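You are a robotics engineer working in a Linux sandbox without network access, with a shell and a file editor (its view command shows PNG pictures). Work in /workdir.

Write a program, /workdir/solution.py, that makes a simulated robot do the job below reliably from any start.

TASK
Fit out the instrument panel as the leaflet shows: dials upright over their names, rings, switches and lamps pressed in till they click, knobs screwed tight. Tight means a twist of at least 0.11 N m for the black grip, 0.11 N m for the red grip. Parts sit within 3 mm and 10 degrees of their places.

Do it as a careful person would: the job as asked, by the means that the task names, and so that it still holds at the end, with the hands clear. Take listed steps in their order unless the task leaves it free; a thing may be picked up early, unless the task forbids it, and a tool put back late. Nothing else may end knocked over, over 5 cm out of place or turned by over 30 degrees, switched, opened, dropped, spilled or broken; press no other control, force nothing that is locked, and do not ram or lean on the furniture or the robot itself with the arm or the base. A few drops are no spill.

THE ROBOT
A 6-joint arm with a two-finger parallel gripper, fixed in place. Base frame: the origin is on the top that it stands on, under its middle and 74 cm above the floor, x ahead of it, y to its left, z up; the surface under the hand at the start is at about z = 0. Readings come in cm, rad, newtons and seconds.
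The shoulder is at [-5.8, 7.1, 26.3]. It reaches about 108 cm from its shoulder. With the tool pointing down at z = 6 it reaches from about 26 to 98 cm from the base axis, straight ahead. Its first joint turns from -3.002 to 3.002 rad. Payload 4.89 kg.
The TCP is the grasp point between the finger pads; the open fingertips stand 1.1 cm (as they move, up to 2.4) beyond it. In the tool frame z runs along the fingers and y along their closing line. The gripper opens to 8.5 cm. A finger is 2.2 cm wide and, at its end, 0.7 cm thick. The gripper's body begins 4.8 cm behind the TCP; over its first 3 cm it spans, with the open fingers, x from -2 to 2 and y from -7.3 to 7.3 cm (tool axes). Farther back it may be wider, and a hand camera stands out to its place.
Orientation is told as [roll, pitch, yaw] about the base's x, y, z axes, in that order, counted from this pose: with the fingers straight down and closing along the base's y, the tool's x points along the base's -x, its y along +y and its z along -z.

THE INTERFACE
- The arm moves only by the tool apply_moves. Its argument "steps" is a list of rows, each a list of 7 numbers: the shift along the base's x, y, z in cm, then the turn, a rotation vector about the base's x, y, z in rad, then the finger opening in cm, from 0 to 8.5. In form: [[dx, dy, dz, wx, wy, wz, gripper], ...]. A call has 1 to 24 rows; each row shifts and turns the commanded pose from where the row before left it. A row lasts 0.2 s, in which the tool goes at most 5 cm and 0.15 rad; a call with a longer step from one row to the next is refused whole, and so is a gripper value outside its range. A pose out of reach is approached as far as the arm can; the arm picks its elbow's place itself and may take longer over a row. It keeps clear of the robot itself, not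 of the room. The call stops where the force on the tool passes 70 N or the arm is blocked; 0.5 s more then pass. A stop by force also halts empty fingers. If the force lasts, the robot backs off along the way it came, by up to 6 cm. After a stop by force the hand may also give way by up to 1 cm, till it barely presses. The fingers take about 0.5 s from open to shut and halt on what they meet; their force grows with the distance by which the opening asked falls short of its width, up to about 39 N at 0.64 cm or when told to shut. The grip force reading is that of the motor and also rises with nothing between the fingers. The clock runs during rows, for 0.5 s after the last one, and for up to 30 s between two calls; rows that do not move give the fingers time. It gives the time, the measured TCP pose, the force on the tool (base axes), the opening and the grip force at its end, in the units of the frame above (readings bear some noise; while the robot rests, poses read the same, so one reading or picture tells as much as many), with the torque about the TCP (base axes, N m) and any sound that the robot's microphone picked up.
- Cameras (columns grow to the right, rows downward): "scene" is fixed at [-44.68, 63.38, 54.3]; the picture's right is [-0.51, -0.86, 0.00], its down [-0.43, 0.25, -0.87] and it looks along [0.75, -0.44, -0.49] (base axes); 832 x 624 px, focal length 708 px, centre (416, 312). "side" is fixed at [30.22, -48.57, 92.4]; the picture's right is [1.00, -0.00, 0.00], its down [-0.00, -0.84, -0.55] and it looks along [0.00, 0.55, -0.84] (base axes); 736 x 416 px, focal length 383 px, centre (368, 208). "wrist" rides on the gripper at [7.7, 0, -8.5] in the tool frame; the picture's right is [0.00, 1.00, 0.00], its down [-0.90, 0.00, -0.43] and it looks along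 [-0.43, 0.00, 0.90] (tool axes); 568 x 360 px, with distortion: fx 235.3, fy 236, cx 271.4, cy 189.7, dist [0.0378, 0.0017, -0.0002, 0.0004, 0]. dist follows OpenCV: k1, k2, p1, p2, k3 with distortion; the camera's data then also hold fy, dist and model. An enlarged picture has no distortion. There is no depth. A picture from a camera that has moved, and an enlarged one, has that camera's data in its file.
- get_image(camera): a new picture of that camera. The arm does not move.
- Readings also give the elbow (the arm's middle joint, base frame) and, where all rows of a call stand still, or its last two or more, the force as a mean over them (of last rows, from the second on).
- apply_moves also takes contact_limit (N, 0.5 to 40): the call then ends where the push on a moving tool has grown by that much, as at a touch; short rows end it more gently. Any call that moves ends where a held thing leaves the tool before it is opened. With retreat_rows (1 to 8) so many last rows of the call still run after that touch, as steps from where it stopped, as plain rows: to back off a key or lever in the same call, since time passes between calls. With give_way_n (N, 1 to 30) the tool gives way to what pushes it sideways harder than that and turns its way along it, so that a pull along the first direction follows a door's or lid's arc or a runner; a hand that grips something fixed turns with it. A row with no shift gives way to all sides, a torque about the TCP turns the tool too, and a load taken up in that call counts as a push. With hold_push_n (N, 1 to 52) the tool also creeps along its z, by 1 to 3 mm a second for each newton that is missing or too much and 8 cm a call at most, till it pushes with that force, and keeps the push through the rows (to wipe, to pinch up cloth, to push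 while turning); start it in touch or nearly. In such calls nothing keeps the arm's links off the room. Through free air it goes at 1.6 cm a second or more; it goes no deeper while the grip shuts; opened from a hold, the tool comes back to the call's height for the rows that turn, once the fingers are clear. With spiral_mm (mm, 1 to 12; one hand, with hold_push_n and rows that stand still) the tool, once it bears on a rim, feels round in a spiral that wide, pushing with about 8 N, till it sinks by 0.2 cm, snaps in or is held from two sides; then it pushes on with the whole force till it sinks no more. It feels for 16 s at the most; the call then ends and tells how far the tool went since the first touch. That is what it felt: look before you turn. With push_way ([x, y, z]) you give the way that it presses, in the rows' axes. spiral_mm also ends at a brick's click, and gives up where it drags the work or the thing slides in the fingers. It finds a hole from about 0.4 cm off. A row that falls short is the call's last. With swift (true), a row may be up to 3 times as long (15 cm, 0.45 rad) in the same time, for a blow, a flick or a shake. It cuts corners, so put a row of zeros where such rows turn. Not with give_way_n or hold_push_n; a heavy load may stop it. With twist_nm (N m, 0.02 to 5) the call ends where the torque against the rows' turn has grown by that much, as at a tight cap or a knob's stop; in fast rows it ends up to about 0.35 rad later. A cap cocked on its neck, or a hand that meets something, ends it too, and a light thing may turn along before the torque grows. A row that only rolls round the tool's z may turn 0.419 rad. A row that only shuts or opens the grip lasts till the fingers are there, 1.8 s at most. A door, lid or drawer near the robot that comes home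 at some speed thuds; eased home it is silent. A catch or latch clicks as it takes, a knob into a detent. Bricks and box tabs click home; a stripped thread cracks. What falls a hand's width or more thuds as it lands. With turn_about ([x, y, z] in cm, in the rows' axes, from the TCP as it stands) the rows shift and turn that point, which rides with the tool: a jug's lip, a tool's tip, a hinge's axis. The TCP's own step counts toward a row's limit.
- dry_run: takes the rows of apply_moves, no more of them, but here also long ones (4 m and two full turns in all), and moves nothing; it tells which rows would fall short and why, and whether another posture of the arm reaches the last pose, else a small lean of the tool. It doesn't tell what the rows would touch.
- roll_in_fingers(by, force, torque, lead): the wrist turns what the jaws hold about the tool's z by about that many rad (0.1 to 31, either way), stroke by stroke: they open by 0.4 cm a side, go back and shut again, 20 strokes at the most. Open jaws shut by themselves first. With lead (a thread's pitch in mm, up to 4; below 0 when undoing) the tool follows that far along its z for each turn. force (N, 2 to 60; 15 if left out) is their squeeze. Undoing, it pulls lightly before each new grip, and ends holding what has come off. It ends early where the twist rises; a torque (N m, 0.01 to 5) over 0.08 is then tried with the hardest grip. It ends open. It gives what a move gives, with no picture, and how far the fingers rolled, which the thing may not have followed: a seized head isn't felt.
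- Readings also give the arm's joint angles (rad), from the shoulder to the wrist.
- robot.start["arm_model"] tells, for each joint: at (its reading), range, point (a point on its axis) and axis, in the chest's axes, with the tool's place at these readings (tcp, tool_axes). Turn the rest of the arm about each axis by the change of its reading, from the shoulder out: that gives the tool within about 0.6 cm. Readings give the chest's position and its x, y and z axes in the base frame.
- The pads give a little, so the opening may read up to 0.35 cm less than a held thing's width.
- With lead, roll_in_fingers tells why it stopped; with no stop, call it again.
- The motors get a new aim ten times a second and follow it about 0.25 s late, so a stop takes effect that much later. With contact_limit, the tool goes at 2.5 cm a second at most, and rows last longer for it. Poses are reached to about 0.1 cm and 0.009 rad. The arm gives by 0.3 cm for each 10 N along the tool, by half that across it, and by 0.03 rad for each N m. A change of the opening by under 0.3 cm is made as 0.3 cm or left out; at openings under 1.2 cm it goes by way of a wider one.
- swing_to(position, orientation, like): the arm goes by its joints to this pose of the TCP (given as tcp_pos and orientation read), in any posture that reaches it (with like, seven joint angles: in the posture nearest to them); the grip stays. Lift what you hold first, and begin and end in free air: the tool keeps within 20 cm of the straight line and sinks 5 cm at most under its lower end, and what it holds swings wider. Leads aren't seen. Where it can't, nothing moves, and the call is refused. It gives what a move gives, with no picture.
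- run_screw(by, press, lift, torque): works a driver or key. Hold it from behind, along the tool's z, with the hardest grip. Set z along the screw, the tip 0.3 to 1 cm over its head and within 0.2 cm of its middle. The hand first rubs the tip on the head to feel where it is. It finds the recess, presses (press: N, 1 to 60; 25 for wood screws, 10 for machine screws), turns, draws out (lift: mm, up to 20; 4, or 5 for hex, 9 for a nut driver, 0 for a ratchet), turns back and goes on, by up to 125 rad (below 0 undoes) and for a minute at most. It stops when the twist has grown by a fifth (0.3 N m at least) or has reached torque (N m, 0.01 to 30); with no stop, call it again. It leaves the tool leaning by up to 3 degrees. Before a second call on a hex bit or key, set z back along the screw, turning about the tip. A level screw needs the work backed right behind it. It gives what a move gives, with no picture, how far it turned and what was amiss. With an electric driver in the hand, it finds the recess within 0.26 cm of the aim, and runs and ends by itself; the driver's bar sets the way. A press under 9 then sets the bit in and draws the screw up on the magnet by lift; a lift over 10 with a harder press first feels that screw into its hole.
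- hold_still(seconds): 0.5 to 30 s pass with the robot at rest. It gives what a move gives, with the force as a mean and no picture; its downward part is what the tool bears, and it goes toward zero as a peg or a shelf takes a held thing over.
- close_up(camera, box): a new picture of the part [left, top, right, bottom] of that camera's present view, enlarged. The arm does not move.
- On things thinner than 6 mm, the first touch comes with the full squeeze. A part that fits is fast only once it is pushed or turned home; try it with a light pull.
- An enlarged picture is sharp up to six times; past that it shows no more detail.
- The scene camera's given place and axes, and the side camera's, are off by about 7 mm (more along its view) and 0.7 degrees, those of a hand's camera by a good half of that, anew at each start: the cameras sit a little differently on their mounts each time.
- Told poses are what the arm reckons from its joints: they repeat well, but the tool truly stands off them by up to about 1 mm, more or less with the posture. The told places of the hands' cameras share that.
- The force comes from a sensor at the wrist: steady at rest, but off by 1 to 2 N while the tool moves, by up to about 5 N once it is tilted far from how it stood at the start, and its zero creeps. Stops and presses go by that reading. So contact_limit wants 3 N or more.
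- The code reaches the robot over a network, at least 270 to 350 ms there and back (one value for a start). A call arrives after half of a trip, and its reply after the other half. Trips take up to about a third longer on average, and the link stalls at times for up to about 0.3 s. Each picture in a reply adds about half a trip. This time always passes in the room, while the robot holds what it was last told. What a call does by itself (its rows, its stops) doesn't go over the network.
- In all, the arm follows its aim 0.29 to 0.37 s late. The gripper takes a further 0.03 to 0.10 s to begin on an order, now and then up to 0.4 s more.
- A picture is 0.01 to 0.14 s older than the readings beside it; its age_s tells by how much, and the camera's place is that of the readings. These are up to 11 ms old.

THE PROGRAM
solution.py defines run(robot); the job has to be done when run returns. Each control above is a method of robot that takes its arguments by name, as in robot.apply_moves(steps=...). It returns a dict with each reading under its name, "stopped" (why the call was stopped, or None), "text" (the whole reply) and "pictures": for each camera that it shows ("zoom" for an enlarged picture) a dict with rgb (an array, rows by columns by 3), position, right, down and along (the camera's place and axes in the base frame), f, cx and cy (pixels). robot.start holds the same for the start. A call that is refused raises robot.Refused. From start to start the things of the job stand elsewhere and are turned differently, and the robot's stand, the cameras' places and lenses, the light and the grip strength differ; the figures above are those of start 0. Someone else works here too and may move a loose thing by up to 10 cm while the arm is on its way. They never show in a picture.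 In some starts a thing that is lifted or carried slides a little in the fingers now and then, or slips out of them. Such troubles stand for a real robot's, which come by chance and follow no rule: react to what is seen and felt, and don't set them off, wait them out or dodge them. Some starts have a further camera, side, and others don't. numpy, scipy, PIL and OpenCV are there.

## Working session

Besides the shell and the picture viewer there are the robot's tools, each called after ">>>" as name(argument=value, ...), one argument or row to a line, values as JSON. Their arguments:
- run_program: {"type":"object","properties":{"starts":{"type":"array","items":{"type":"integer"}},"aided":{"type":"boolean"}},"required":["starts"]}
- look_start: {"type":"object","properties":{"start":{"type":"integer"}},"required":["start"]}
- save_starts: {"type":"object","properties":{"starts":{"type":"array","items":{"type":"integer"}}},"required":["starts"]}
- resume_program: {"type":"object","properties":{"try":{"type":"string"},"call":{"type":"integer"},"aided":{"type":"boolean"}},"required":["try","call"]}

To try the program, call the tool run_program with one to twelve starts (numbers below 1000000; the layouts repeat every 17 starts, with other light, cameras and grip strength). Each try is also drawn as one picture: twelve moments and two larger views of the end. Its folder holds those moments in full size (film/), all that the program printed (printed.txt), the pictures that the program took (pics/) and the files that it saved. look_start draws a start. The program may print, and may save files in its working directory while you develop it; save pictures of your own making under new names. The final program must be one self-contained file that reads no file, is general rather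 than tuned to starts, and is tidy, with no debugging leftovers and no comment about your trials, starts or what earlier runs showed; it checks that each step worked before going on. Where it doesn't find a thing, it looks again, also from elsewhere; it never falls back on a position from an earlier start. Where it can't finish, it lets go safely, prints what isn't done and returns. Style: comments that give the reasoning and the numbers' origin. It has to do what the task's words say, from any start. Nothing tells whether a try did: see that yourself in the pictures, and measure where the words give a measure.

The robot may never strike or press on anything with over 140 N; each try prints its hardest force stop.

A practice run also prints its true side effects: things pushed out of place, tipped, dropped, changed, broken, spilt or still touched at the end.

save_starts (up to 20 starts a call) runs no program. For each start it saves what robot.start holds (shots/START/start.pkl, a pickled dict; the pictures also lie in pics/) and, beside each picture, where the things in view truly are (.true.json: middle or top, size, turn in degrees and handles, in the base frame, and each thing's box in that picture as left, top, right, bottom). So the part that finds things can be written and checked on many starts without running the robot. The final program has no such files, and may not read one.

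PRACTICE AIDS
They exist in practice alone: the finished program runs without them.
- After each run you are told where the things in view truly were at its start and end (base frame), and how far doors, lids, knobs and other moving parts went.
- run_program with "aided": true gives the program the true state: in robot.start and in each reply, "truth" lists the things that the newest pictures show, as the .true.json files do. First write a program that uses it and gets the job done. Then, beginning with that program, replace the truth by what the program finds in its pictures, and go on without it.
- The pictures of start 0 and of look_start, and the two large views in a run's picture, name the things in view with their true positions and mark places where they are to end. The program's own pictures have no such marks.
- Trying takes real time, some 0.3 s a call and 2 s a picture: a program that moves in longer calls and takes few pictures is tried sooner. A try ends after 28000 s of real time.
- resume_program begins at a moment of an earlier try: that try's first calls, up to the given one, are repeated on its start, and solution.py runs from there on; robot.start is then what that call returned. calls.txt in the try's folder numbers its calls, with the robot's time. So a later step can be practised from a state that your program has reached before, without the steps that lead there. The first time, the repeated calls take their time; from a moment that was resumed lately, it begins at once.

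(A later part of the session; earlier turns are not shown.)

```bash
cd /workdir; cat src/40_parts.py src/50_bench.py
```

```text
# ---------------------------------------------------------------------------------------------
# The parts, and how to find them in a picture
# ---------------------------------------------------------------------------------------------

def turned(profile):
    """Points on a body of revolution, from (radius, height) pairs."""
    return np.concatenate([at_height(r * unit(np.arange(24) * np.pi / 12), z) for r, z in profile])


def slab(profile, half_y):
    """Corners of an upright plate, from (half width along x, height) pairs."""
    return np.array([(sx * x, sy * half_y, z) for x, z in profile for sx in (-1, 1) for sy in (-1, 1)])


# The parts' shapes where they stand at first, measured from pictures; heights from the bench.
# Toggles, lenses and the key stand in racks 2 cm high, with their stems sunk in them.
GAUGE_FACE, RING_TOP, RACK_TOP = 3.27, 1.4, 2.0
SHAPES = {
    "gauge": turned([(2.05, 0.0), (2.4, 2.1), (2.4, 3.4)]),
    "ring": turned([(2.77, 0.0), (2.77, 1.2), (2.59, RING_TOP)]),
    "toggle": slab([(0.85, RACK_TOP), (0.85, 2.9)], 1.2),
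    "lens": turned([(0.87, 2.3), (0.87, 2.9), (0.8, 3.23), (0.62, 3.51), (0.33, 3.7)]),
    "key": slab([(0.5, RACK_TOP), (1.2, 2.7), (1.2, 3.9), (0.5, 4.6)], 0.3),
    "knob": turned([(1.3, 0.0), (1.3, 1.3), (1.05, 1.65), (0.55, 1.87)]),
}
GAUGES = [name + " gauge" for name in DIAL_SEATS]
COLOURED = ["toggle", "red lens", "green lens", "red knob", "black knob", "starter key"]


class Part:
    """An upright part; `z` tells how much higher it stands than where it is at first."""

    def __init__(self, name, xy, angle=0.0, score=0.0, z=0.0):
        self.name, self.xy, self.angle, self.score = name, np.array(xy, float), float(angle), float(score)
        self.kind, self.z = name.split()[-1], z

    @property
    def points(self):
        return SHAPES[self.kind] @ turn3(self.angle).T + at_height(self.xy, self.z)

    @property
    def radius(self):
        return np.linalg.norm(SHAPES[self.kind][:, :2], axis=1).max()

    @property
    def middle(self):
        heights = self.points[:, 2]
        return at_height(self.xy, (heights.min() + heights.max()) / 2)


def summits(score, floor, apart):
    """Indices of the local maxima over `floor`, highest first."""
    top = cv2.dilate(score, np.ones((2 * apart + 1,) * 2, np.uint8))
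    found = np.argwhere((score >= top) & (score > floor))
    return [tuple(index) for index in found[np.argsort(-score[tuple(found.T)])]]


# --- Dials: their faces are matched against drawings, in polar coordinates -------------------

FACE_RADII, FACE_ANGLES = np.arange(0.2, 2.36, 0.1), np.arange(120) * np.pi / 60
FACE_POINTS = FACE_RADII[:, None, None] * unit(FACE_ANGLES)
FACE_BLUR = 0.11


def draw_face(name):
    """A dial's face at 50 px a cm, upright, y growing with the rows; sizes measured from pictures."""
    black, white = (30, 30, 30), (215, 212, 200)
    image = np.full((261, 261, 3), black, np.uint8)

    def fill(points, colour):
        cv2.fillPoly(image, [np.round((np.array(points) * 50 + 130) * 16).astype(np.int32)], colour, cv2.LINE_AA, 4)

    def band(inner, outer, first, last, colour):
        around = unit(np.radians(90 - np.linspace(first, last, 60)))    # degrees clockwise from up
        fill(np.r_[inner * around, outer * around[::-1]], colour)

    def bar(half, y, thick, colour):
        fill([(-half, y - thick / 2), (half, y - thick / 2), (half, y + thick / 2), (-half, y + thick / 2)], colour)

    ink, needle = white, None
    if name == "horizon":
        band(0, 2.23, -90, 90, (65, 135, 195))
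        band(0, 2.23, 90, 270, (120, 68, 38))
        for half, y, thick in ((2.23, 0, 0.07), (0.33, 0.4, 0.04), (0.5, 0.8, 0.04), (0.33, -0.4, 0.04)):
            bar(half, y, thick, white)
        bar(1.1, -0.04, 0.12, (220, 140, 30))
    elif name == "altitude":
        ink, needle = black, 0
        band(0, 2.23, -180, 180, white)
        for tick in range(0, 360, 18):
            band(1.47, 1.97, tick - 1.2, tick + 1.2, black)
    else:
        colour, span, ticks, needle = {"fuel": ((220, 175, 30), 81, 5, 35), "speed": ((45, 155, 70), 135, 11, -50),
                                       "engine": ((205, 45, 40), 135, 11, 55)}[name]
        band(1.5, 1.92, -span, span, colour)
        for tick in np.linspace(-span, span, ticks):
            band(1.45, 1.95, tick - 1.3, tick + 1.3, white)
    if needle is not None:
        fill(np.array([(0, 1.6), (0.13, 0), (0, -0.35), (-0.13, 0)]) @ turn2(-np.radians(needle)).T, ink)
        band(0, 0.2, -180, 180, (120, 120, 120))
    # Once blurred, the name is a bar about half ink; longer names are set smaller.
    behind = image[80, 130].astype(float)
    bar(0.9, -0.97, 1.95 / len(name) + 0.02, tuple((behind + 0.45 * (np.array(ink) - behind)).tolist()))
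    return image


def face_spectrum(polar):
    """Brightness and two colour differences, the latter counted double, without their means and
    scaled to length one (so that glare and shade drop out); then the spectrum round the circle."""
    r, g, b = np.moveaxis(polar, -1, 0)
    values = np.stack([(r + g + b) / 3, r - g, g - b], -3)
    values = (values - values.mean((-1, -2), keepdims=True)) * np.sqrt(FACE_RADII)[:, None]
    values /= np.sqrt((values ** 2).sum((-1, -2, -3), keepdims=True)) + 1e-6
    return np.fft.rfft(values, axis=-1)


FACES = np.array([face_spectrum(sample(cv2.GaussianBlur(draw_face(name).astype(np.float32), (0, 0), 50 * FACE_BLUR),
                                       FACE_POINTS * 50 + 130)) for name in DIAL_SEATS])


def fit_gauge(view, xy, z=0.0, reach=0.7):
    """The dial that best matches the picture near xy; its score is a correlation, up to 1."""
    image = plan_view(view, xy, 3.4, 0.05, z + GAUGE_FACE, FACE_BLUR)
    shift = np.zeros(2)
    for step in reach / np.array([2.0, 5.0, 15.0]):
        shifts = level_grid(shift, 2 * step, step).reshape(-1, 2)
        seen = face_spectrum(sample(image, (shifts[:, None, None] + FACE_POINTS + 3.4) / 0.05))
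        match = np.fft.irfft(np.einsum("scrk,fcrk->sfk", seen, FACES.conj()), axis=-1)
        index, face, turn = np.unravel_index(match.argmax(), match.shape)
        shift = shifts[index]
    before, top, after = match[index, face].take([turn - 1, turn, turn + 1], mode="wrap")
    turn += 0.5 * (before - after) / (before - 2 * top + after - 1e-9)
    return Part(GAUGES[face], xy + shift, turn * FACE_ANGLES[1], top, z)


# --- Rings: chrome mirrors its surroundings, so only the direction of its edges is reliable --

def roundness(field, step, inner, outer):
    """How well the edges in a band round each point run along circles about it, from -1 to 1."""
    x, y = np.moveaxis(level_grid((0, 0), outer, step), -1, 0)
    band = (np.hypot(x, y) >= inner) & (np.hypot(x, y) <= outer)
    kernel = (unit(2 * np.arctan2(y, x)) * band[..., None] / band.sum()).astype(np.float32)
    return sum(cv2.filter2D(field[..., k], -1, kernel[..., k], borderType=cv2.BORDER_CONSTANT) for k in (0, 1))


# Its circles as (radius, height, weight), measured from pictures: the two edges of the flat top, the
# lip, the inner and the outer foot; and the middle of the top, where there is no edge.
RING_CIRCLES = np.array([(2.61, RING_TOP, 1), (2.24, RING_TOP, 1), (2.11, 1.28, 1), (2.45, 0, 1), (2.77, 0, 1), (2.43, RING_TOP, -1.5)])


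def fit_ring(view, xy, z=0.0, reach=0.7):
    """The ring near xy, by those of its circles that are in sight; the score tells how round they are."""
    image = plan_view(view, xy, 4.6, 0.04, z + RING_TOP, 0.05)
    angles = np.arange(72) * np.pi / 36
    dy, dx = np.gradient(np.log(image.mean(-1) + 12))
    slopes = np.dstack([dx, dy]).astype(np.float32)
    radii, heights, weights = np.repeat(RING_CIRCLES, len(angles), axis=0).T
    normals = np.tile(unit(angles), (len(RING_CIRCLES), 1))
    points = view.on_level(view.project(at_height(xy + radii[:, None] * normals, z + heights)), z + RING_TOP) - xy
    shown = (heights > 0) | (abs(np.linalg.norm(points, axis=1) - 2.42) > 0.4) & (
        (np.linalg.norm(points, axis=1) < 2.42) == (radii < 2.6))
    points, normals, weights = points[shown], normals[shown], weights[shown]
    shift = np.zeros(2)
    for step, count in ((0.05, round(reach / 0.05)), (0.0125, 4)):
        shifts = level_grid(shift, count * step, step).reshape(-1, 2)
        values = sample(slopes, (shifts[:, None] + points + 4.6) / 0.04)
        across, along = (values * normals).sum(-1), (values * normals[:, ::-1] * [1, -1]).sum(-1)
        shift = shifts[((np.sqrt(abs(across)) - np.sqrt(abs(along))) @ weights).argmax()]
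    band = shift + np.arange(2.0, 2.81, 0.05)[:, None, None] * unit(angles)
    radial = (sample(edge_field(image, 0.04, 0.5), (band + 4.6) / 0.04) * unit(2 * angles)).sum(-1)
    # The worst third of the way round counts as much as the whole, so that an arc is no ring.
    thirds = np.convolve(np.tile(radial.mean(0), 2), np.ones(24) / 24, "valid")
    return Part("bezel ring", xy + shift, 0.0, (thirds.min() + thirds.mean()) / 2, z)


# --- Plain-coloured parts: their outline is fitted to where their colour ends ----------------

def tint(name, colours):
    """How strongly colours (with the bench's as 1, 1, 1) are those of a part; its usual
    surroundings, bench or wood, lie about 1 lower."""
    r, g, b = np.moveaxis(np.log(colours + 0.06), -1, 0)
    if name.startswith("red"):
        return (r - g - 0.7 * np.maximum(g - b, 0)) / 0.8
    if name.startswith("green"):
        return (g - np.maximum(r, b)) / 0.6
    if name == "starter key":
        return np.minimum((r - g) / 0.24, (g - b) / 0.37)
    return -np.maximum(np.maximum(r, g), b) / 0.9


def outline(view, points, count=48):
    """Evenly spread pixels on the outline of a convex body, and the outward normals there."""
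    hull = cv2.convexHull(view.project(points).astype(np.float32))[:, 0].astype(float)
    sides = np.roll(hull, -1, 0) - hull
    ends = np.cumsum(np.linalg.norm(sides, axis=1))
    along = (np.arange(count) + 0.5) * ends[-1] / count
    side = np.searchsorted(ends, along)
    ways = sides[side] / np.linalg.norm(sides[side], axis=1, keepdims=True)
    return hull[side] + sides[side] - ways * (ends[side] - along)[:, None], ways[:, ::-1] * [1, -1]


def fit_outline(view, part, white, reach=0.7, turns=(0.0,)):
    """Shifts and turns a part till its colour is inside the outline and not outside."""
    feature = tint(part.name, view.smooth / white).astype(np.float32)
    pixel = pixel_size(view, part.middle)
    for step, widths, spread in ((reach / 4, (0.2, 0.35), turns), (reach / 12, (0.08, 0.16), (-0.1, 0, 0.1)),
                                 (reach / 36, (0.04, 0.08, 0.16), (-0.06, -0.03, 0, 0.03, 0.06))):
        places = level_grid(part.xy, 4 * step, step).reshape(-1, 2)
        shifts = view.project(at_height(places, part.middle[2])) - view.project(part.middle)
        widths = np.maximum(np.array(widths) / pixel, np.arange(len(widths)) * 0.6 + 1.2)[:, None, None]
        trials = []
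        for turn in spread if part.kind in ("toggle", "key") else (0.0,):
            uv, normals = outline(view, Part(part.name, part.xy, part.angle + turn, z=part.z).points)
            inside, outside = (sample(feature, shifts[:, None, None] + uv + side * widths * normals) for side in (-1, 1))
            scores = np.tanh(1.5 * (inside - outside)).mean((1, 2))
            trials.append(Part(part.name, places[scores.argmax()], part.angle + turn, scores.max(), part.z))
        part = max(trials, key=lambda trial: trial.score)
    if inner_tint(view, part, white) < (1.3 if part.kind == "key" else 0.55):
        part.score = 0.0
    return part


def inner_tint(view, part, white):
    """The tint within a part's outline.  The key's is 1.65 to 2.5, that of wood 0.9 and more in shade."""
    uv, _ = outline(view, part.points)
    inward = np.array([0.2, 0.45, 0.7])[:, None, None] * (uv.mean(0) - uv)
    return np.median(tint(part.name, view.sample(uv + inward) / white))


def on_rack(view, part, white):
    """Whether there is wood round a part: a fifth redder than the bench, and a third less blue."""
    uv, normals = outline(view, part.points)
    r, g, b = np.log(view.sample(uv + normals * 0.35 / pixel_size(view, part.middle)) / white + 0.06).T
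    return np.mean((r - g > 0.11) & (r - g < 0.4) & (g - b > 0.18)) > 0.3


# --- All parts in a picture ------------------------------------------------------------------

def apart(view, part, others):
    """Whether a part's place in the picture is not already taken by one of the others."""
    here = tuple(view.project(part.middle).tolist())
    return all(cv2.pointPolygonTest(outline(view, other.points)[0].astype(np.float32), here, False) < 0
               and np.linalg.norm(other.xy - part.xy) > 0.7 * (other.radius + part.radius) for other in others)


def find_parts(view, white, usable, angle):
    """The loose parts in a picture.  `usable` tells which 3D points the picture shows on the open
    bench; toggles and the key, which look alike from two sides, get the turn nearest `angle`."""
    rays = view.rays(level_grid(view.size / 2, view.size / 2, 20.0).reshape(-1, 2))
    ground = view.c[:2] + rays[:, :2] * (view.c[2] / np.maximum(-rays[:, 2], 0.55))[:, None]
    centre, half, step = (ground.min(0) + ground.max(0)) / 2, np.ptp(ground, axis=0) / 2 + 2, 0.125
    grid = level_grid(centre, half, step)

    def places(score, floor, z):
        xy = np.array([grid[index] for index in summits(score, floor, 8)]).reshape(-1, 2)
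        return xy[usable(at_height(xy, z))][:14] if len(xy) else xy

    found = []

    def keep(trials):
        for part in sorted(trials, key=lambda part: -part.score):
            if part.score > SURE[part.kind] and apart(view, part, found):
                found.append(part)

    field = edge_field(plan_view(view, centre, half, step, GAUGE_FACE, 0.12), step, 0.8)
    score = np.maximum(roundness(field, step, 1.4, 2.5), roundness(field, step, 2.05, 2.55))
    keep(fit_gauge(view, xy) for xy in places(score, 0.15, GAUGE_FACE))
    trials = []
    for name in COLOURED:
        model = Part(name, centre, angle)
        z, blur = model.middle[2], 0.6 * model.radius / step
        feature = tint(name, plan_view(view, centre, half, step, z, 0.12) / white).astype(np.float32)
        score = cv2.GaussianBlur(feature, (0, 0), blur) - cv2.GaussianBlur(feature, (0, 0), 2 * blur)
        for xy in places(score, 0.1, z):
            if apart(view, Part(name, xy), found):
                part = fit_outline(view, Part(name, xy, angle), white, turns=np.arange(-6, 6) * np.pi / 12)
                if (part.kind != "toggle" or on_rack(view, part, white)) and (part.kind != "key" or inner_tint(view, part, white) > 1.7):
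                    trials.append(part)
    keep(trials)
    field = edge_field(plan_view(view, centre, half, step, RING_TOP, 0.12), step, 0.4)
    keep(fit_ring(view, xy) for xy in places(roundness(field, step, 2.0, 2.8), 0.2, RING_TOP))
    return found


SURE = {"gauge": 0.64, "ring": 0.23, "toggle": 0.5, "lens": 0.6, "key": 0.6, "knob": 0.66}


# ---------------------------------------------------------------------------------------------
# The bench
# ---------------------------------------------------------------------------------------------

OVER_ALL = 9.0      # clears every part, loose or fitted: the knobs end highest, at 7.6
ON_RACKS = ("toggle", "lens", "key")
SEARCH_MIDDLE, SEARCH_HALF = np.array([0.0, -7.0]), np.array([62.0, 31.0])   # the bench, in the panel's frame


class Bench:
    """What is known of the bench: the panel, the loose parts, and how to look for them."""

    def __init__(self, arm, mover):
        self.arm, self.mover, self.kin = arm, mover, arm.kin
        self.panel, self.white = None, None
        self.parts, self.racks, self.fitted = [], [], []

    def set_panel(self, panel, spare=0.0):
        """Takes the panel's pose, with the leaflet that leans back behind it and the wall."""
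        self.panel = panel

        def behind(normals, offsets):
            normals = np.array(normals, float) @ turn3(panel.angle).T
            return Solid(normals, np.array(offsets) + spare + normals[:, :2] @ panel.origin)

        leaflet = behind([(0, -1, 0.45), (1, 0, 0), (-1, 0, 0), (0, 0, 1)], [-14, 22, 22, 28])
        self.kin.tall = [leaflet, behind([(0, -1, 0)], [-37])]
        self.mover.solids = STAND + self.kin.tall
        self.mover.floor = OVER_ALL
        self.mover.swing_bearing = self.kin.bearing(panel.origin)

    def go_over_panel(self, xy, z, turn):
        """Goes to the lowest pose in reach over a place on the panel; `turn` counts from its up."""
        return any(self.mover.reach(Pose(at_height(self.panel.to_base(xy), z + lift), self.panel.angle + np.pi / 2 + turn))
                   for lift in (0, 3, 6, 10))

    def measure_panel(self, guess):
        """Looks at a guessed panel from above, then fits it and the camera's mounting together."""
        self.set_panel(guess, spare=4.0)
        if not any(self.go_over_panel((0, 0), 27, turn) for turn in (0.0, 0.8, -0.8)):
            return False
        view = self.arm.look()
        score, panel = spot_panel(view, guess.origin, 32, 0.4)
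        if score < 0.35:
            return False
        self.set_panel(panel, spare=1.0)
        beside = at_height(panel.to_base(level_grid((0, -5), (40, 15), 1.0)), 0.0)
        self.white = bench_colour(view.sample(view.project(beside[in_sight(view, beside)])))
        pictures = [self.arm.look(at_height(panel.to_base(PANEL_OUTLINE), PANEL_TOP)).picture]
        # Headings all round tell the camera's shift from the panel's; heights tell it from a tilt.
        for xy, z, turn in (((0, 5), 14, 0.0), ((-12, 0), 14, 1.2), ((-6, 0), 20, 2.2), ((12, 0), 14, -1.2), ((6, 0), 20, -2.2)):
            if self.go_over_panel(xy, z, turn):
                around = level_grid(panel.to_base(np.array(xy) * 0.7), 9.0, 9.0)
                pictures.append(self.arm.look(at_height(around, PANEL_TOP)).picture)
        panel, error, share = fit_panel(pictures, panel, np.zeros(6), panel_edges(), calibrate=True)
        if share < 0.65 or len(pictures) < 4:
            return False
        self.arm.camera_error = error
        self.set_panel(panel)
        self.board = prism(panel.to_base(PANEL_OUTLINE), 0.0, PANEL_TOP)
        return True

    def panel_guesses(self):
        """The start pictures first, then the hand camera from high poses all round."""
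        guesses = [spot_panel(View(picture), (35, 0), 100, 0.8) for picture in self.arm.robot.start["pictures"].values()]
        yield from (panel for score, panel in sorted(guesses, key=lambda guess: -guess[0]) if score > 0.25)
        for bearing in (0.0, 0.7, -0.7, 1.4, -1.4):
            self.kin.tall, self.mover.solids, self.mover.floor = [], list(STAND), 32.0
            pose = Pose(at_height(self.kin.shoulder[:2] + 33 * unit(bearing), 42.0), bearing)
            if self.mover.reach(pose):
                score, panel = spot_panel(self.arm.look(), pose.p, 60, 0.8)
                if score > 0.25:
                    yield panel

    def find_panel(self):
        self.arm.go(self.arm.pose.at(max(self.arm.p[2], 38.0)))    # above the leaflet, wherever it stands
        if not any(self.measure_panel(guess) for guess in self.panel_guesses()):
            raise Trouble("the panel was not found")
        self.plan_survey()

    def plan_survey(self):
        """Works out which bench cells each of a set of viewpoints shows well."""
        local = level_grid(SEARCH_MIDDLE, SEARCH_HALF - 2, 3.0).reshape(-1, 2)
        away = prism(PANEL_OUTLINE, -1, 1).distance(at_height(local, 0.0))
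        cells = at_height(self.panel.to_base(local), 1.0)
        free = (away > 1) & (np.min([solid.distance(cells) for solid in self.mover.solids], axis=0) > 1)
        self.cells, self.likely = cells[free], np.exp(-away[free] / 15)
        self.unseen = np.ones(len(self.cells))
        self.viewpoints = []
        for xy in level_grid((0, -10), (50, 20), 10.0).reshape(-1, 2):
            for turn in np.arange(8) * np.pi / 4:
                pose = Pose(at_height(self.panel.to_base(xy), 23.0), self.panel.angle + turn)
                if self.kin.allows(pose, USUAL, 0.1) is None or clearance(self.mover.skin([pose]), self.mover.solids) < 3:
                    continue
                self.viewpoints.append((pose, self.shown(self.arm.view_from(pose), self.cells)))

    def shown(self, view, points, slant=1.0):
        """Whether parts at these points would be in full view, within a slant from the plumb line."""
        good = np.linalg.norm(points[:, :2] - view.c[:2], axis=1) < slant * (view.c[2] - points[:, 2])
        for shift in at_height(2.6 * unit(np.arange(4) * np.pi / 2), 0.0):
            good &= in_sight(view, points + shift)
        for solid in self.mover.solids + [self.board]:
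            good &= ~solid.hides(view.c, points)
        return good

    def look(self):
        """Takes a picture from where the hand stands, and brings the list of parts up to date."""
        view = self.arm.look()

        def usable(points):
            local = self.panel.from_base(points)
            return (self.shown(view, points, 1.15) & (abs(local - SEARCH_MIDDLE) < SEARCH_HALF).all(-1)
                    & (self.board.distance(at_height(points, 1.0)) > 0.7))

        found = find_parts(view, self.white, usable, self.panel.angle)
        for old in self.parts:
            if any(new.name == old.name and np.linalg.norm(new.xy - old.xy) < 2 for new in found):
                continue
            # Glare may hide a part once; a dial that was seen elsewhere has been moved.
            if self.shown(view, old.middle[None], 0.8)[0]:
                old.score /= 2
            if old.score > SURE[old.kind] / 2 and all(np.linalg.norm(new.xy - old.xy) > 2 for new in found):
                found.append(old)
            elif old.kind == "gauge" and old.score > SURE["gauge"] / 2 and all(new.name != old.name for new in found):
                found = [new for new in found if new.kind != "ring" or np.linalg.norm(new.xy - old.xy) > 2] + [old]
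        self.parts = found
        for part in found:
            if part.kind in ON_RACKS and all(rack.distance(at_height(part.xy, 1.0)) > -0.5 for rack in self.racks):
                self.racks.append(block(part.xy, self.panel.angle, (2.3, 1.55), 0.0, RACK_TOP))

    def look_around(self, near=None):
        """Looks from the viewpoint that shows most of what is least well seen, or of what lies
        round a place."""
        likely = self.likely if near is None else np.exp(-np.linalg.norm(self.cells[:, :2] - near, axis=1) / 6)

        def worth(viewpoint):
            pose, shown = viewpoint
            way = abs(self.kin.joints(pose, USUAL) - self.arm.reading["joint angles"]).max()
            return (likely * self.unseen)[shown].sum() / (1 + way / 12)

        for pose, shown in sorted(self.viewpoints, key=worth, reverse=True)[:30]:
            if self.mover.reach(pose, USUAL, OPEN):
                self.unseen[shown] *= 0.04
                return self.look()
        raise Trouble("no viewpoint is in reach")

    def named(self, name):
        return [part for part in self.parts if part.name == name]

    def forget(self, part):
        self.parts = [other for other in self.parts if other.kind != part.kind or np.linalg.norm(other.xy - part.xy) > 2]

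    def search(self, names, near=None):
        """Looks around till a part for each of the names is known; False if the bench has been
        gone over twice in vain."""
        self.unseen[:] = 1.0
        for _ in range(16):
            if all(len(self.named(name)) >= names.count(name) for name in names):
                return True
            self.look_around(near if self.unseen.min() > 1e-3 else None)
        return False

    def obstacles(self, but=None):
        """Everything that the fingers might meet."""
        posts = [post(part.xy, part.radius, 0.0, 4.6 if part.kind == "toggle" else part.points[:, 2].max())
                 for part in self.parts if part is not but]
        studs = [post(self.panel.to_base(xy), 0.6, 0.0, STUD_TOP) for xy in STUDS.values()]
        return self.mover.solids + self.racks + [self.board] + posts + studs + self.fitted
```

```bash
cd /workdir; cat build.sh dev/devlog.py dev/run.py dev/odd.sh dev/stress.py; ls runs | tail; ls runs/017* | head -30; cat /tmp/stress1.txt | grep -v "^ " | head -60
```

```text
#!/bin/sh
cd /workdir; cat src/*.py dev/devlog.py dev/run.py > solution.py; python3 -c "import solution"


import pickle, sys, time
LOG=[]; OUT=[]
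_print=print
def say(*a):
    OUT.append(' '.join(str(x) for x in a))
def print(*a):
    say(*a); _print(*a)
_call=Arm.call
def call(self,name,**k):
    r=_call(self,name,**k)
    o={a:b for a,b in k.items() if a not in ('steps','position','orientation','like')}
    f=sys._getframe(1); st=[]
    while f and len(st)<2:
        if f.f_code.co_name not in ('rows','go','call','<genexpr>','<lambda>'): st.append(f.f_code.co_name)
        f=f.f_back
    say('#%d'%CALLS[0],name[:5],'/'.join(st),'t',r['time_s'],'p',r['tcp_pos'],'o',r['orientation'],'F',r.get('mean force',r['contact_force']),'T',r['ft_torque'],'gap',r['finger_gap'],r['gripper_force'],o or '')
    std=('time_s','tcp_pos','orientation','contact_force','ft_torque','finger_gap','gripper_force','joint','elbow','chest','mean force','stops so far')
    for l in r['text'].split('\n'):
        if not l.startswith(std): say('    >>',l.replace("; the commanded pose now lies on the row's line, as far along as the tool got",''))
    return r
Arm.call=call
CALLS=[0]
_look=Arm.look
def look(self,around=None,tag=None):
    truth={}
    for n in ('get_image','close_up'):
        pass
    v=_look(self,around)
    tag=tag or sys._getframe(1).f_code.co_name
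    LOG.append(dict(pic=v.picture,err=self.camera_error.copy(),tool_p=v.tool_p,tool_R=v.tool_R,gap=v.gap,truth=LAST[0].get('truth'),tag=tag,t=LAST[0].get('time_s')))
    say('   [pic %d %s]'%(len(LOG)-1,tag))
    return v
Arm.look=look
LAST=[{}]; EXTRA={}
class Spy:
    def __init__(s,r): s._r=r; s.start=r.start; s.Refused=r.Refused
    def __getattr__(s,n):
        f=getattr(s._r,n)
        def g(**k):
            CALLS[0]+=1; r=f(**k); LAST[0]=r; return r
        return g
def save():
    pickle.dump(LOG,open('log.pkl','wb')); pickle.dump(EXTRA,open('extra.pkl','wb')); open('trace.txt','w').write('\n'.join(OUT)+'\n')
def scene_zoom(arm,P,half,tag='',cam='scene'):
    v=View(arm.robot.start['pictures'][cam]); uv=v.project(P); h=half*v.f[0]/np.linalg.norm(P-v.c)
    b=np.clip([uv[0]-h*1.33,uv[1]-h,uv[0]+h*1.33,uv[1]+h],0,[*v.size,*v.size])
    try: r=arm.robot.close_up(camera=cam,box=[int(x) for x in b])
    except arm.robot.Refused as e: say('no zoom',e); return
    LOG.append(dict(pic=r['pictures']['zoom'],tag='scene '+tag,tool_p=arm.p,tool_R=arm.R,err=None,truth=r.get('truth')))
    say('   [pic %d scene %s]'%(len(LOG)-1,tag))


import builtins
SHORT=[]
def print(*a): say('==',*a); SHORT.append(' '.join(str(x) for x in a)); builtins.print(*a)
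def note(*a):
    t=' '.join(str(x) for x in a)
    if not SHORT or SHORT[-1]!=t: say('==',t); SHORT.append(t)
def spy(cls,name,before=None,after=None):
    f=getattr(cls,name)
    def g(self,*a,**k):
        if before: before(self,*a,**k)
        try: r=f(self,*a,**k)
        except Trouble as e:
            note('  !!',name,e); raise
        if after: after(self,r,*a,**k)
        return r
    setattr(cls,name,g)
def _panel(s,r):
    EXTRA['panel']=(s.panel.origin,s.panel.angle); EXTRA['white']=s.white; note('panel',s.panel.origin.round(2),'%.2f'%np.degrees(s.panel.angle),s.arm.camera_error.round(3))
spy(Bench,'find_panel',after=_panel)
spy(Bench,'search',after=lambda s,r,n,near=None: (len(n)>1 or not r) and note('  search',len(n),r,len(s.parts)))
spy(Fitter,'fit',before=lambda s,n,seat: note(n,s.arm.reading['time_s'],s.arm.posture,'#%d'%CALLS[0]))
spy(Fitter,'fit_once')
spy(Fitter,'close_look',after=lambda s,r,p: note('  seen' if not p.z else '  check',r.name,(r.xy-p.xy).round(2),'%.1f'%np.degrees(wrap(r.angle-p.angle)),'%.2f'%r.score))
spy(Fitter,'grip',after=lambda s,r,part,pose,way: (not r or pose.lean or way.posture<0) and note('  grip',r,'lean',pose.lean,'posture',way.posture,'gap',s.arm.width))
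spy(Fitter,'put_back',before=lambda s: note('  put back'))
spy(Fitter,'insert',after=lambda s,r,way: note('  in %.2f'%(s.arm.p[2]-way.pose.p[2]),(s.arm.p-way.pose.p)[:2].round(2),'spiral'*('in row 3' in s.arm.heard and 'two sides' in s.arm.heard),'click'*s.clicked()))
spy(Fitter,'caught',after=lambda s,r: note('  caught',r))
spy(Fitter,'put_away',before=lambda s: note('  put away',s.arm.width))
spy(Fitter,'press',after=lambda s,r,p: note('  pressed',PUSH[0]))
spy(Fitter,'roll',after=lambda s,r,by,t: note('  rolled',r,'%.2f'%s.arm.p[2]))
spy(Mover,'swing',after=lambda s,r: note('  swing',r,'loaded'*len(s.load[:1])))
PUSH=[0]
def _rows(s,rows,**k):
    if 'hold_push_n' in k: PUSH[0]=k['hold_push_n']
    if 'spiral_mm' in k: note('  spiral from z %.2f'%s.p[2])
spy(Arm,'rows',before=_rows)
def _end(s,r): s.arm.look(at_height(s.bench.panel.to_base(PANEL_OUTLINE),PANEL_TOP))
spy(Fitter,'withdraw',after=_end)
_run=run
def run(robot):
    try: _run(Spy(robot))
    finally:
        save(); open('short.txt','w').write('\n'.join(SHORT)+'\n')
#!/bin/bash
# unusual events of a batch
for d in /workdir/runs/$1_*; do echo "== $(basename $d)"; 
awk '/^[a-z]/{step=$1" "$2" "$NF} /!!|caught|put away|spiral|grip False|loaded|Stopped|search 1 |search 18 False/{print "   ["step"]"$0} /^  in /{if($2>0.35||$2<-0.15)print "   ["step"]"$0} /^  check/{print "CHK",$0}' $d/short.txt | grep -v CHK | uniq | head -14 | cut -c1-150
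grep -h ">>" $d/trace.txt | grep -v "changed by as much\|held thing left\|fingers rolled\|strokes\|twist at the wrist\|heard: snap$\|contact_limit\|grown by\|two sides\|hold_push\|pushes with\|since the first touch" | sed 's/[0-9.]\+/N/g' | cut -c1-170 | sort | uniq -c
done
# planner stress: all loose bench parts moved by up to 10 cm
from fake import *
import builtins
def shuffler(seed,log):
    rng=np.random.default_rng(seed)
    def f(B):
        for p in B.parts:
            if p.kind in ON_RACKS: continue
            for _ in range(30):
                xy=p.xy+rng.uniform(3,10)*unit(rng.uniform(0,7))
                d=min(s.distance(at_height(xy,1.0)) for s in B.obstacles(but=p))-p.radius
                if d>1.2: p.xy=xy; p.angle+=rng.uniform(-.5,.5); break
        log.extend((p.name,p.xy.round(1).tolist()) for p in B.parts)
    return f
for seed in map(int,sys.argv[1].split(',')):
    log=[]; r=trial(seed%17,shuffler(seed,log))
    bad=[x for x in r.split('!!')[1:]]
    print(seed,seed%17,r[:16],'SW' in r,r.count('DOWN'),[b[:55] for b in bad],[l for l in log if any(b.startswith(l[0]) for b in bad)],flush=True)
017_start2011
017_start2012
017_start2013
017_start2014
017_start2015
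017_start2018
017_start2019
018_start3009
018_start3010
018_start3012
runs/017_start2006:
calls.txt
extra.pkl
film
film.png
log.pkl
pics
printed.txt
short.txt
solution.py
trace.txt

runs/017_start2007:
calls.txt
extra.pkl
film
film.png
log.pkl
pics
printed.txt
short.txt
solution.py
trace.txt

runs/017_start2008:
calls.txt
extra.pkl
film
film.png
log.pkl
17 0 swings 3 t 529 g False 0 [] []
0 0 swings 3 t 567 g False 1 [] []
26 9 swings 3 t 572 g False 1 [] []
9 9 swings 4 t 593 g False 1 [] []
18 1 swings 5 t 621 g False 1 [] []
1 1 swings 3 t 583 g False 1 [] []
10 10 swings 0 t 535 g False 1 [] []
27 10 swings 0 t 535 g False 1 [] []
19 2 swings 4 t 543 g False 0 [] []
11 11 swings 2 t 552 g False 1 [] []
2 2 swings 4 t 577 g False 1 [] []
28 11 swings 2 t 480 g False 0 ['red knob: there is no way to grip it k(0.1)'] [('red knob', [44.5, 97.9])]
12 12 swings 4 t 589 g False 1 [] []
20 3 swings 0 t 573 g False 2 [] []
29 12 swings 4 t 575 g False 1 [] []
3 3 swings 0 t 577 g False 2 [] []
13 13 swings 5 t 618 g False 1 [] []
21 4 swings 5 t 619 g False 1 [] []
30 13 swings 5 t 616 g False 1 [] []
4 4 swings 5 t 584 g False 1 ['bezel ring: there is no way to grip it tF~0.20(4.1) sw '] [('bezel ring', [21.6, -16.0]), ('bezel ring', [13.1, -17.9]), ('bezel ring', [16.6, -41.0]), ('bezel ring', [35.5, -18.4]), ('bezel ring', [23.8, -27.1])]
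14 14 swings 2 t 498 g False 0 [] []
22 5 swings 5 t 607 g False 1 [] []
31 14 swings 2 t 516 g False 0 [] []
5 5 swings 5 t 602 g False 1 [] []
15 15 swings 4 t 585 g False 1 [] []
23 6 swings 7 t 659 g False 2 ['bezel ring: there is no way to grip it sw t~0.20(4.3) t'] [('bezel ring', [9.3, -14.3]), ('bezel ring', [19.3, -26.3]), ('bezel ring', [16.2, -34.7]), ('bezel ring', [37.9, -23.7]), ('bezel ring', [33.1, -31.8])]
Traceback (most recent call last):
ValueError: min() iterable argument is empty
32 15 swings 4 t 577 g False 1 [] []
6 6 swings 5 t 613 g False 1 [] []
16 16 swings 3 t 570 g False 1 [] []
7 7 swings 5 t 604 g False 1 [] []
33 16 swings 3 t 579 g False 1 [] []
8 8 swings 4 t 584 g False 1 [] []
```

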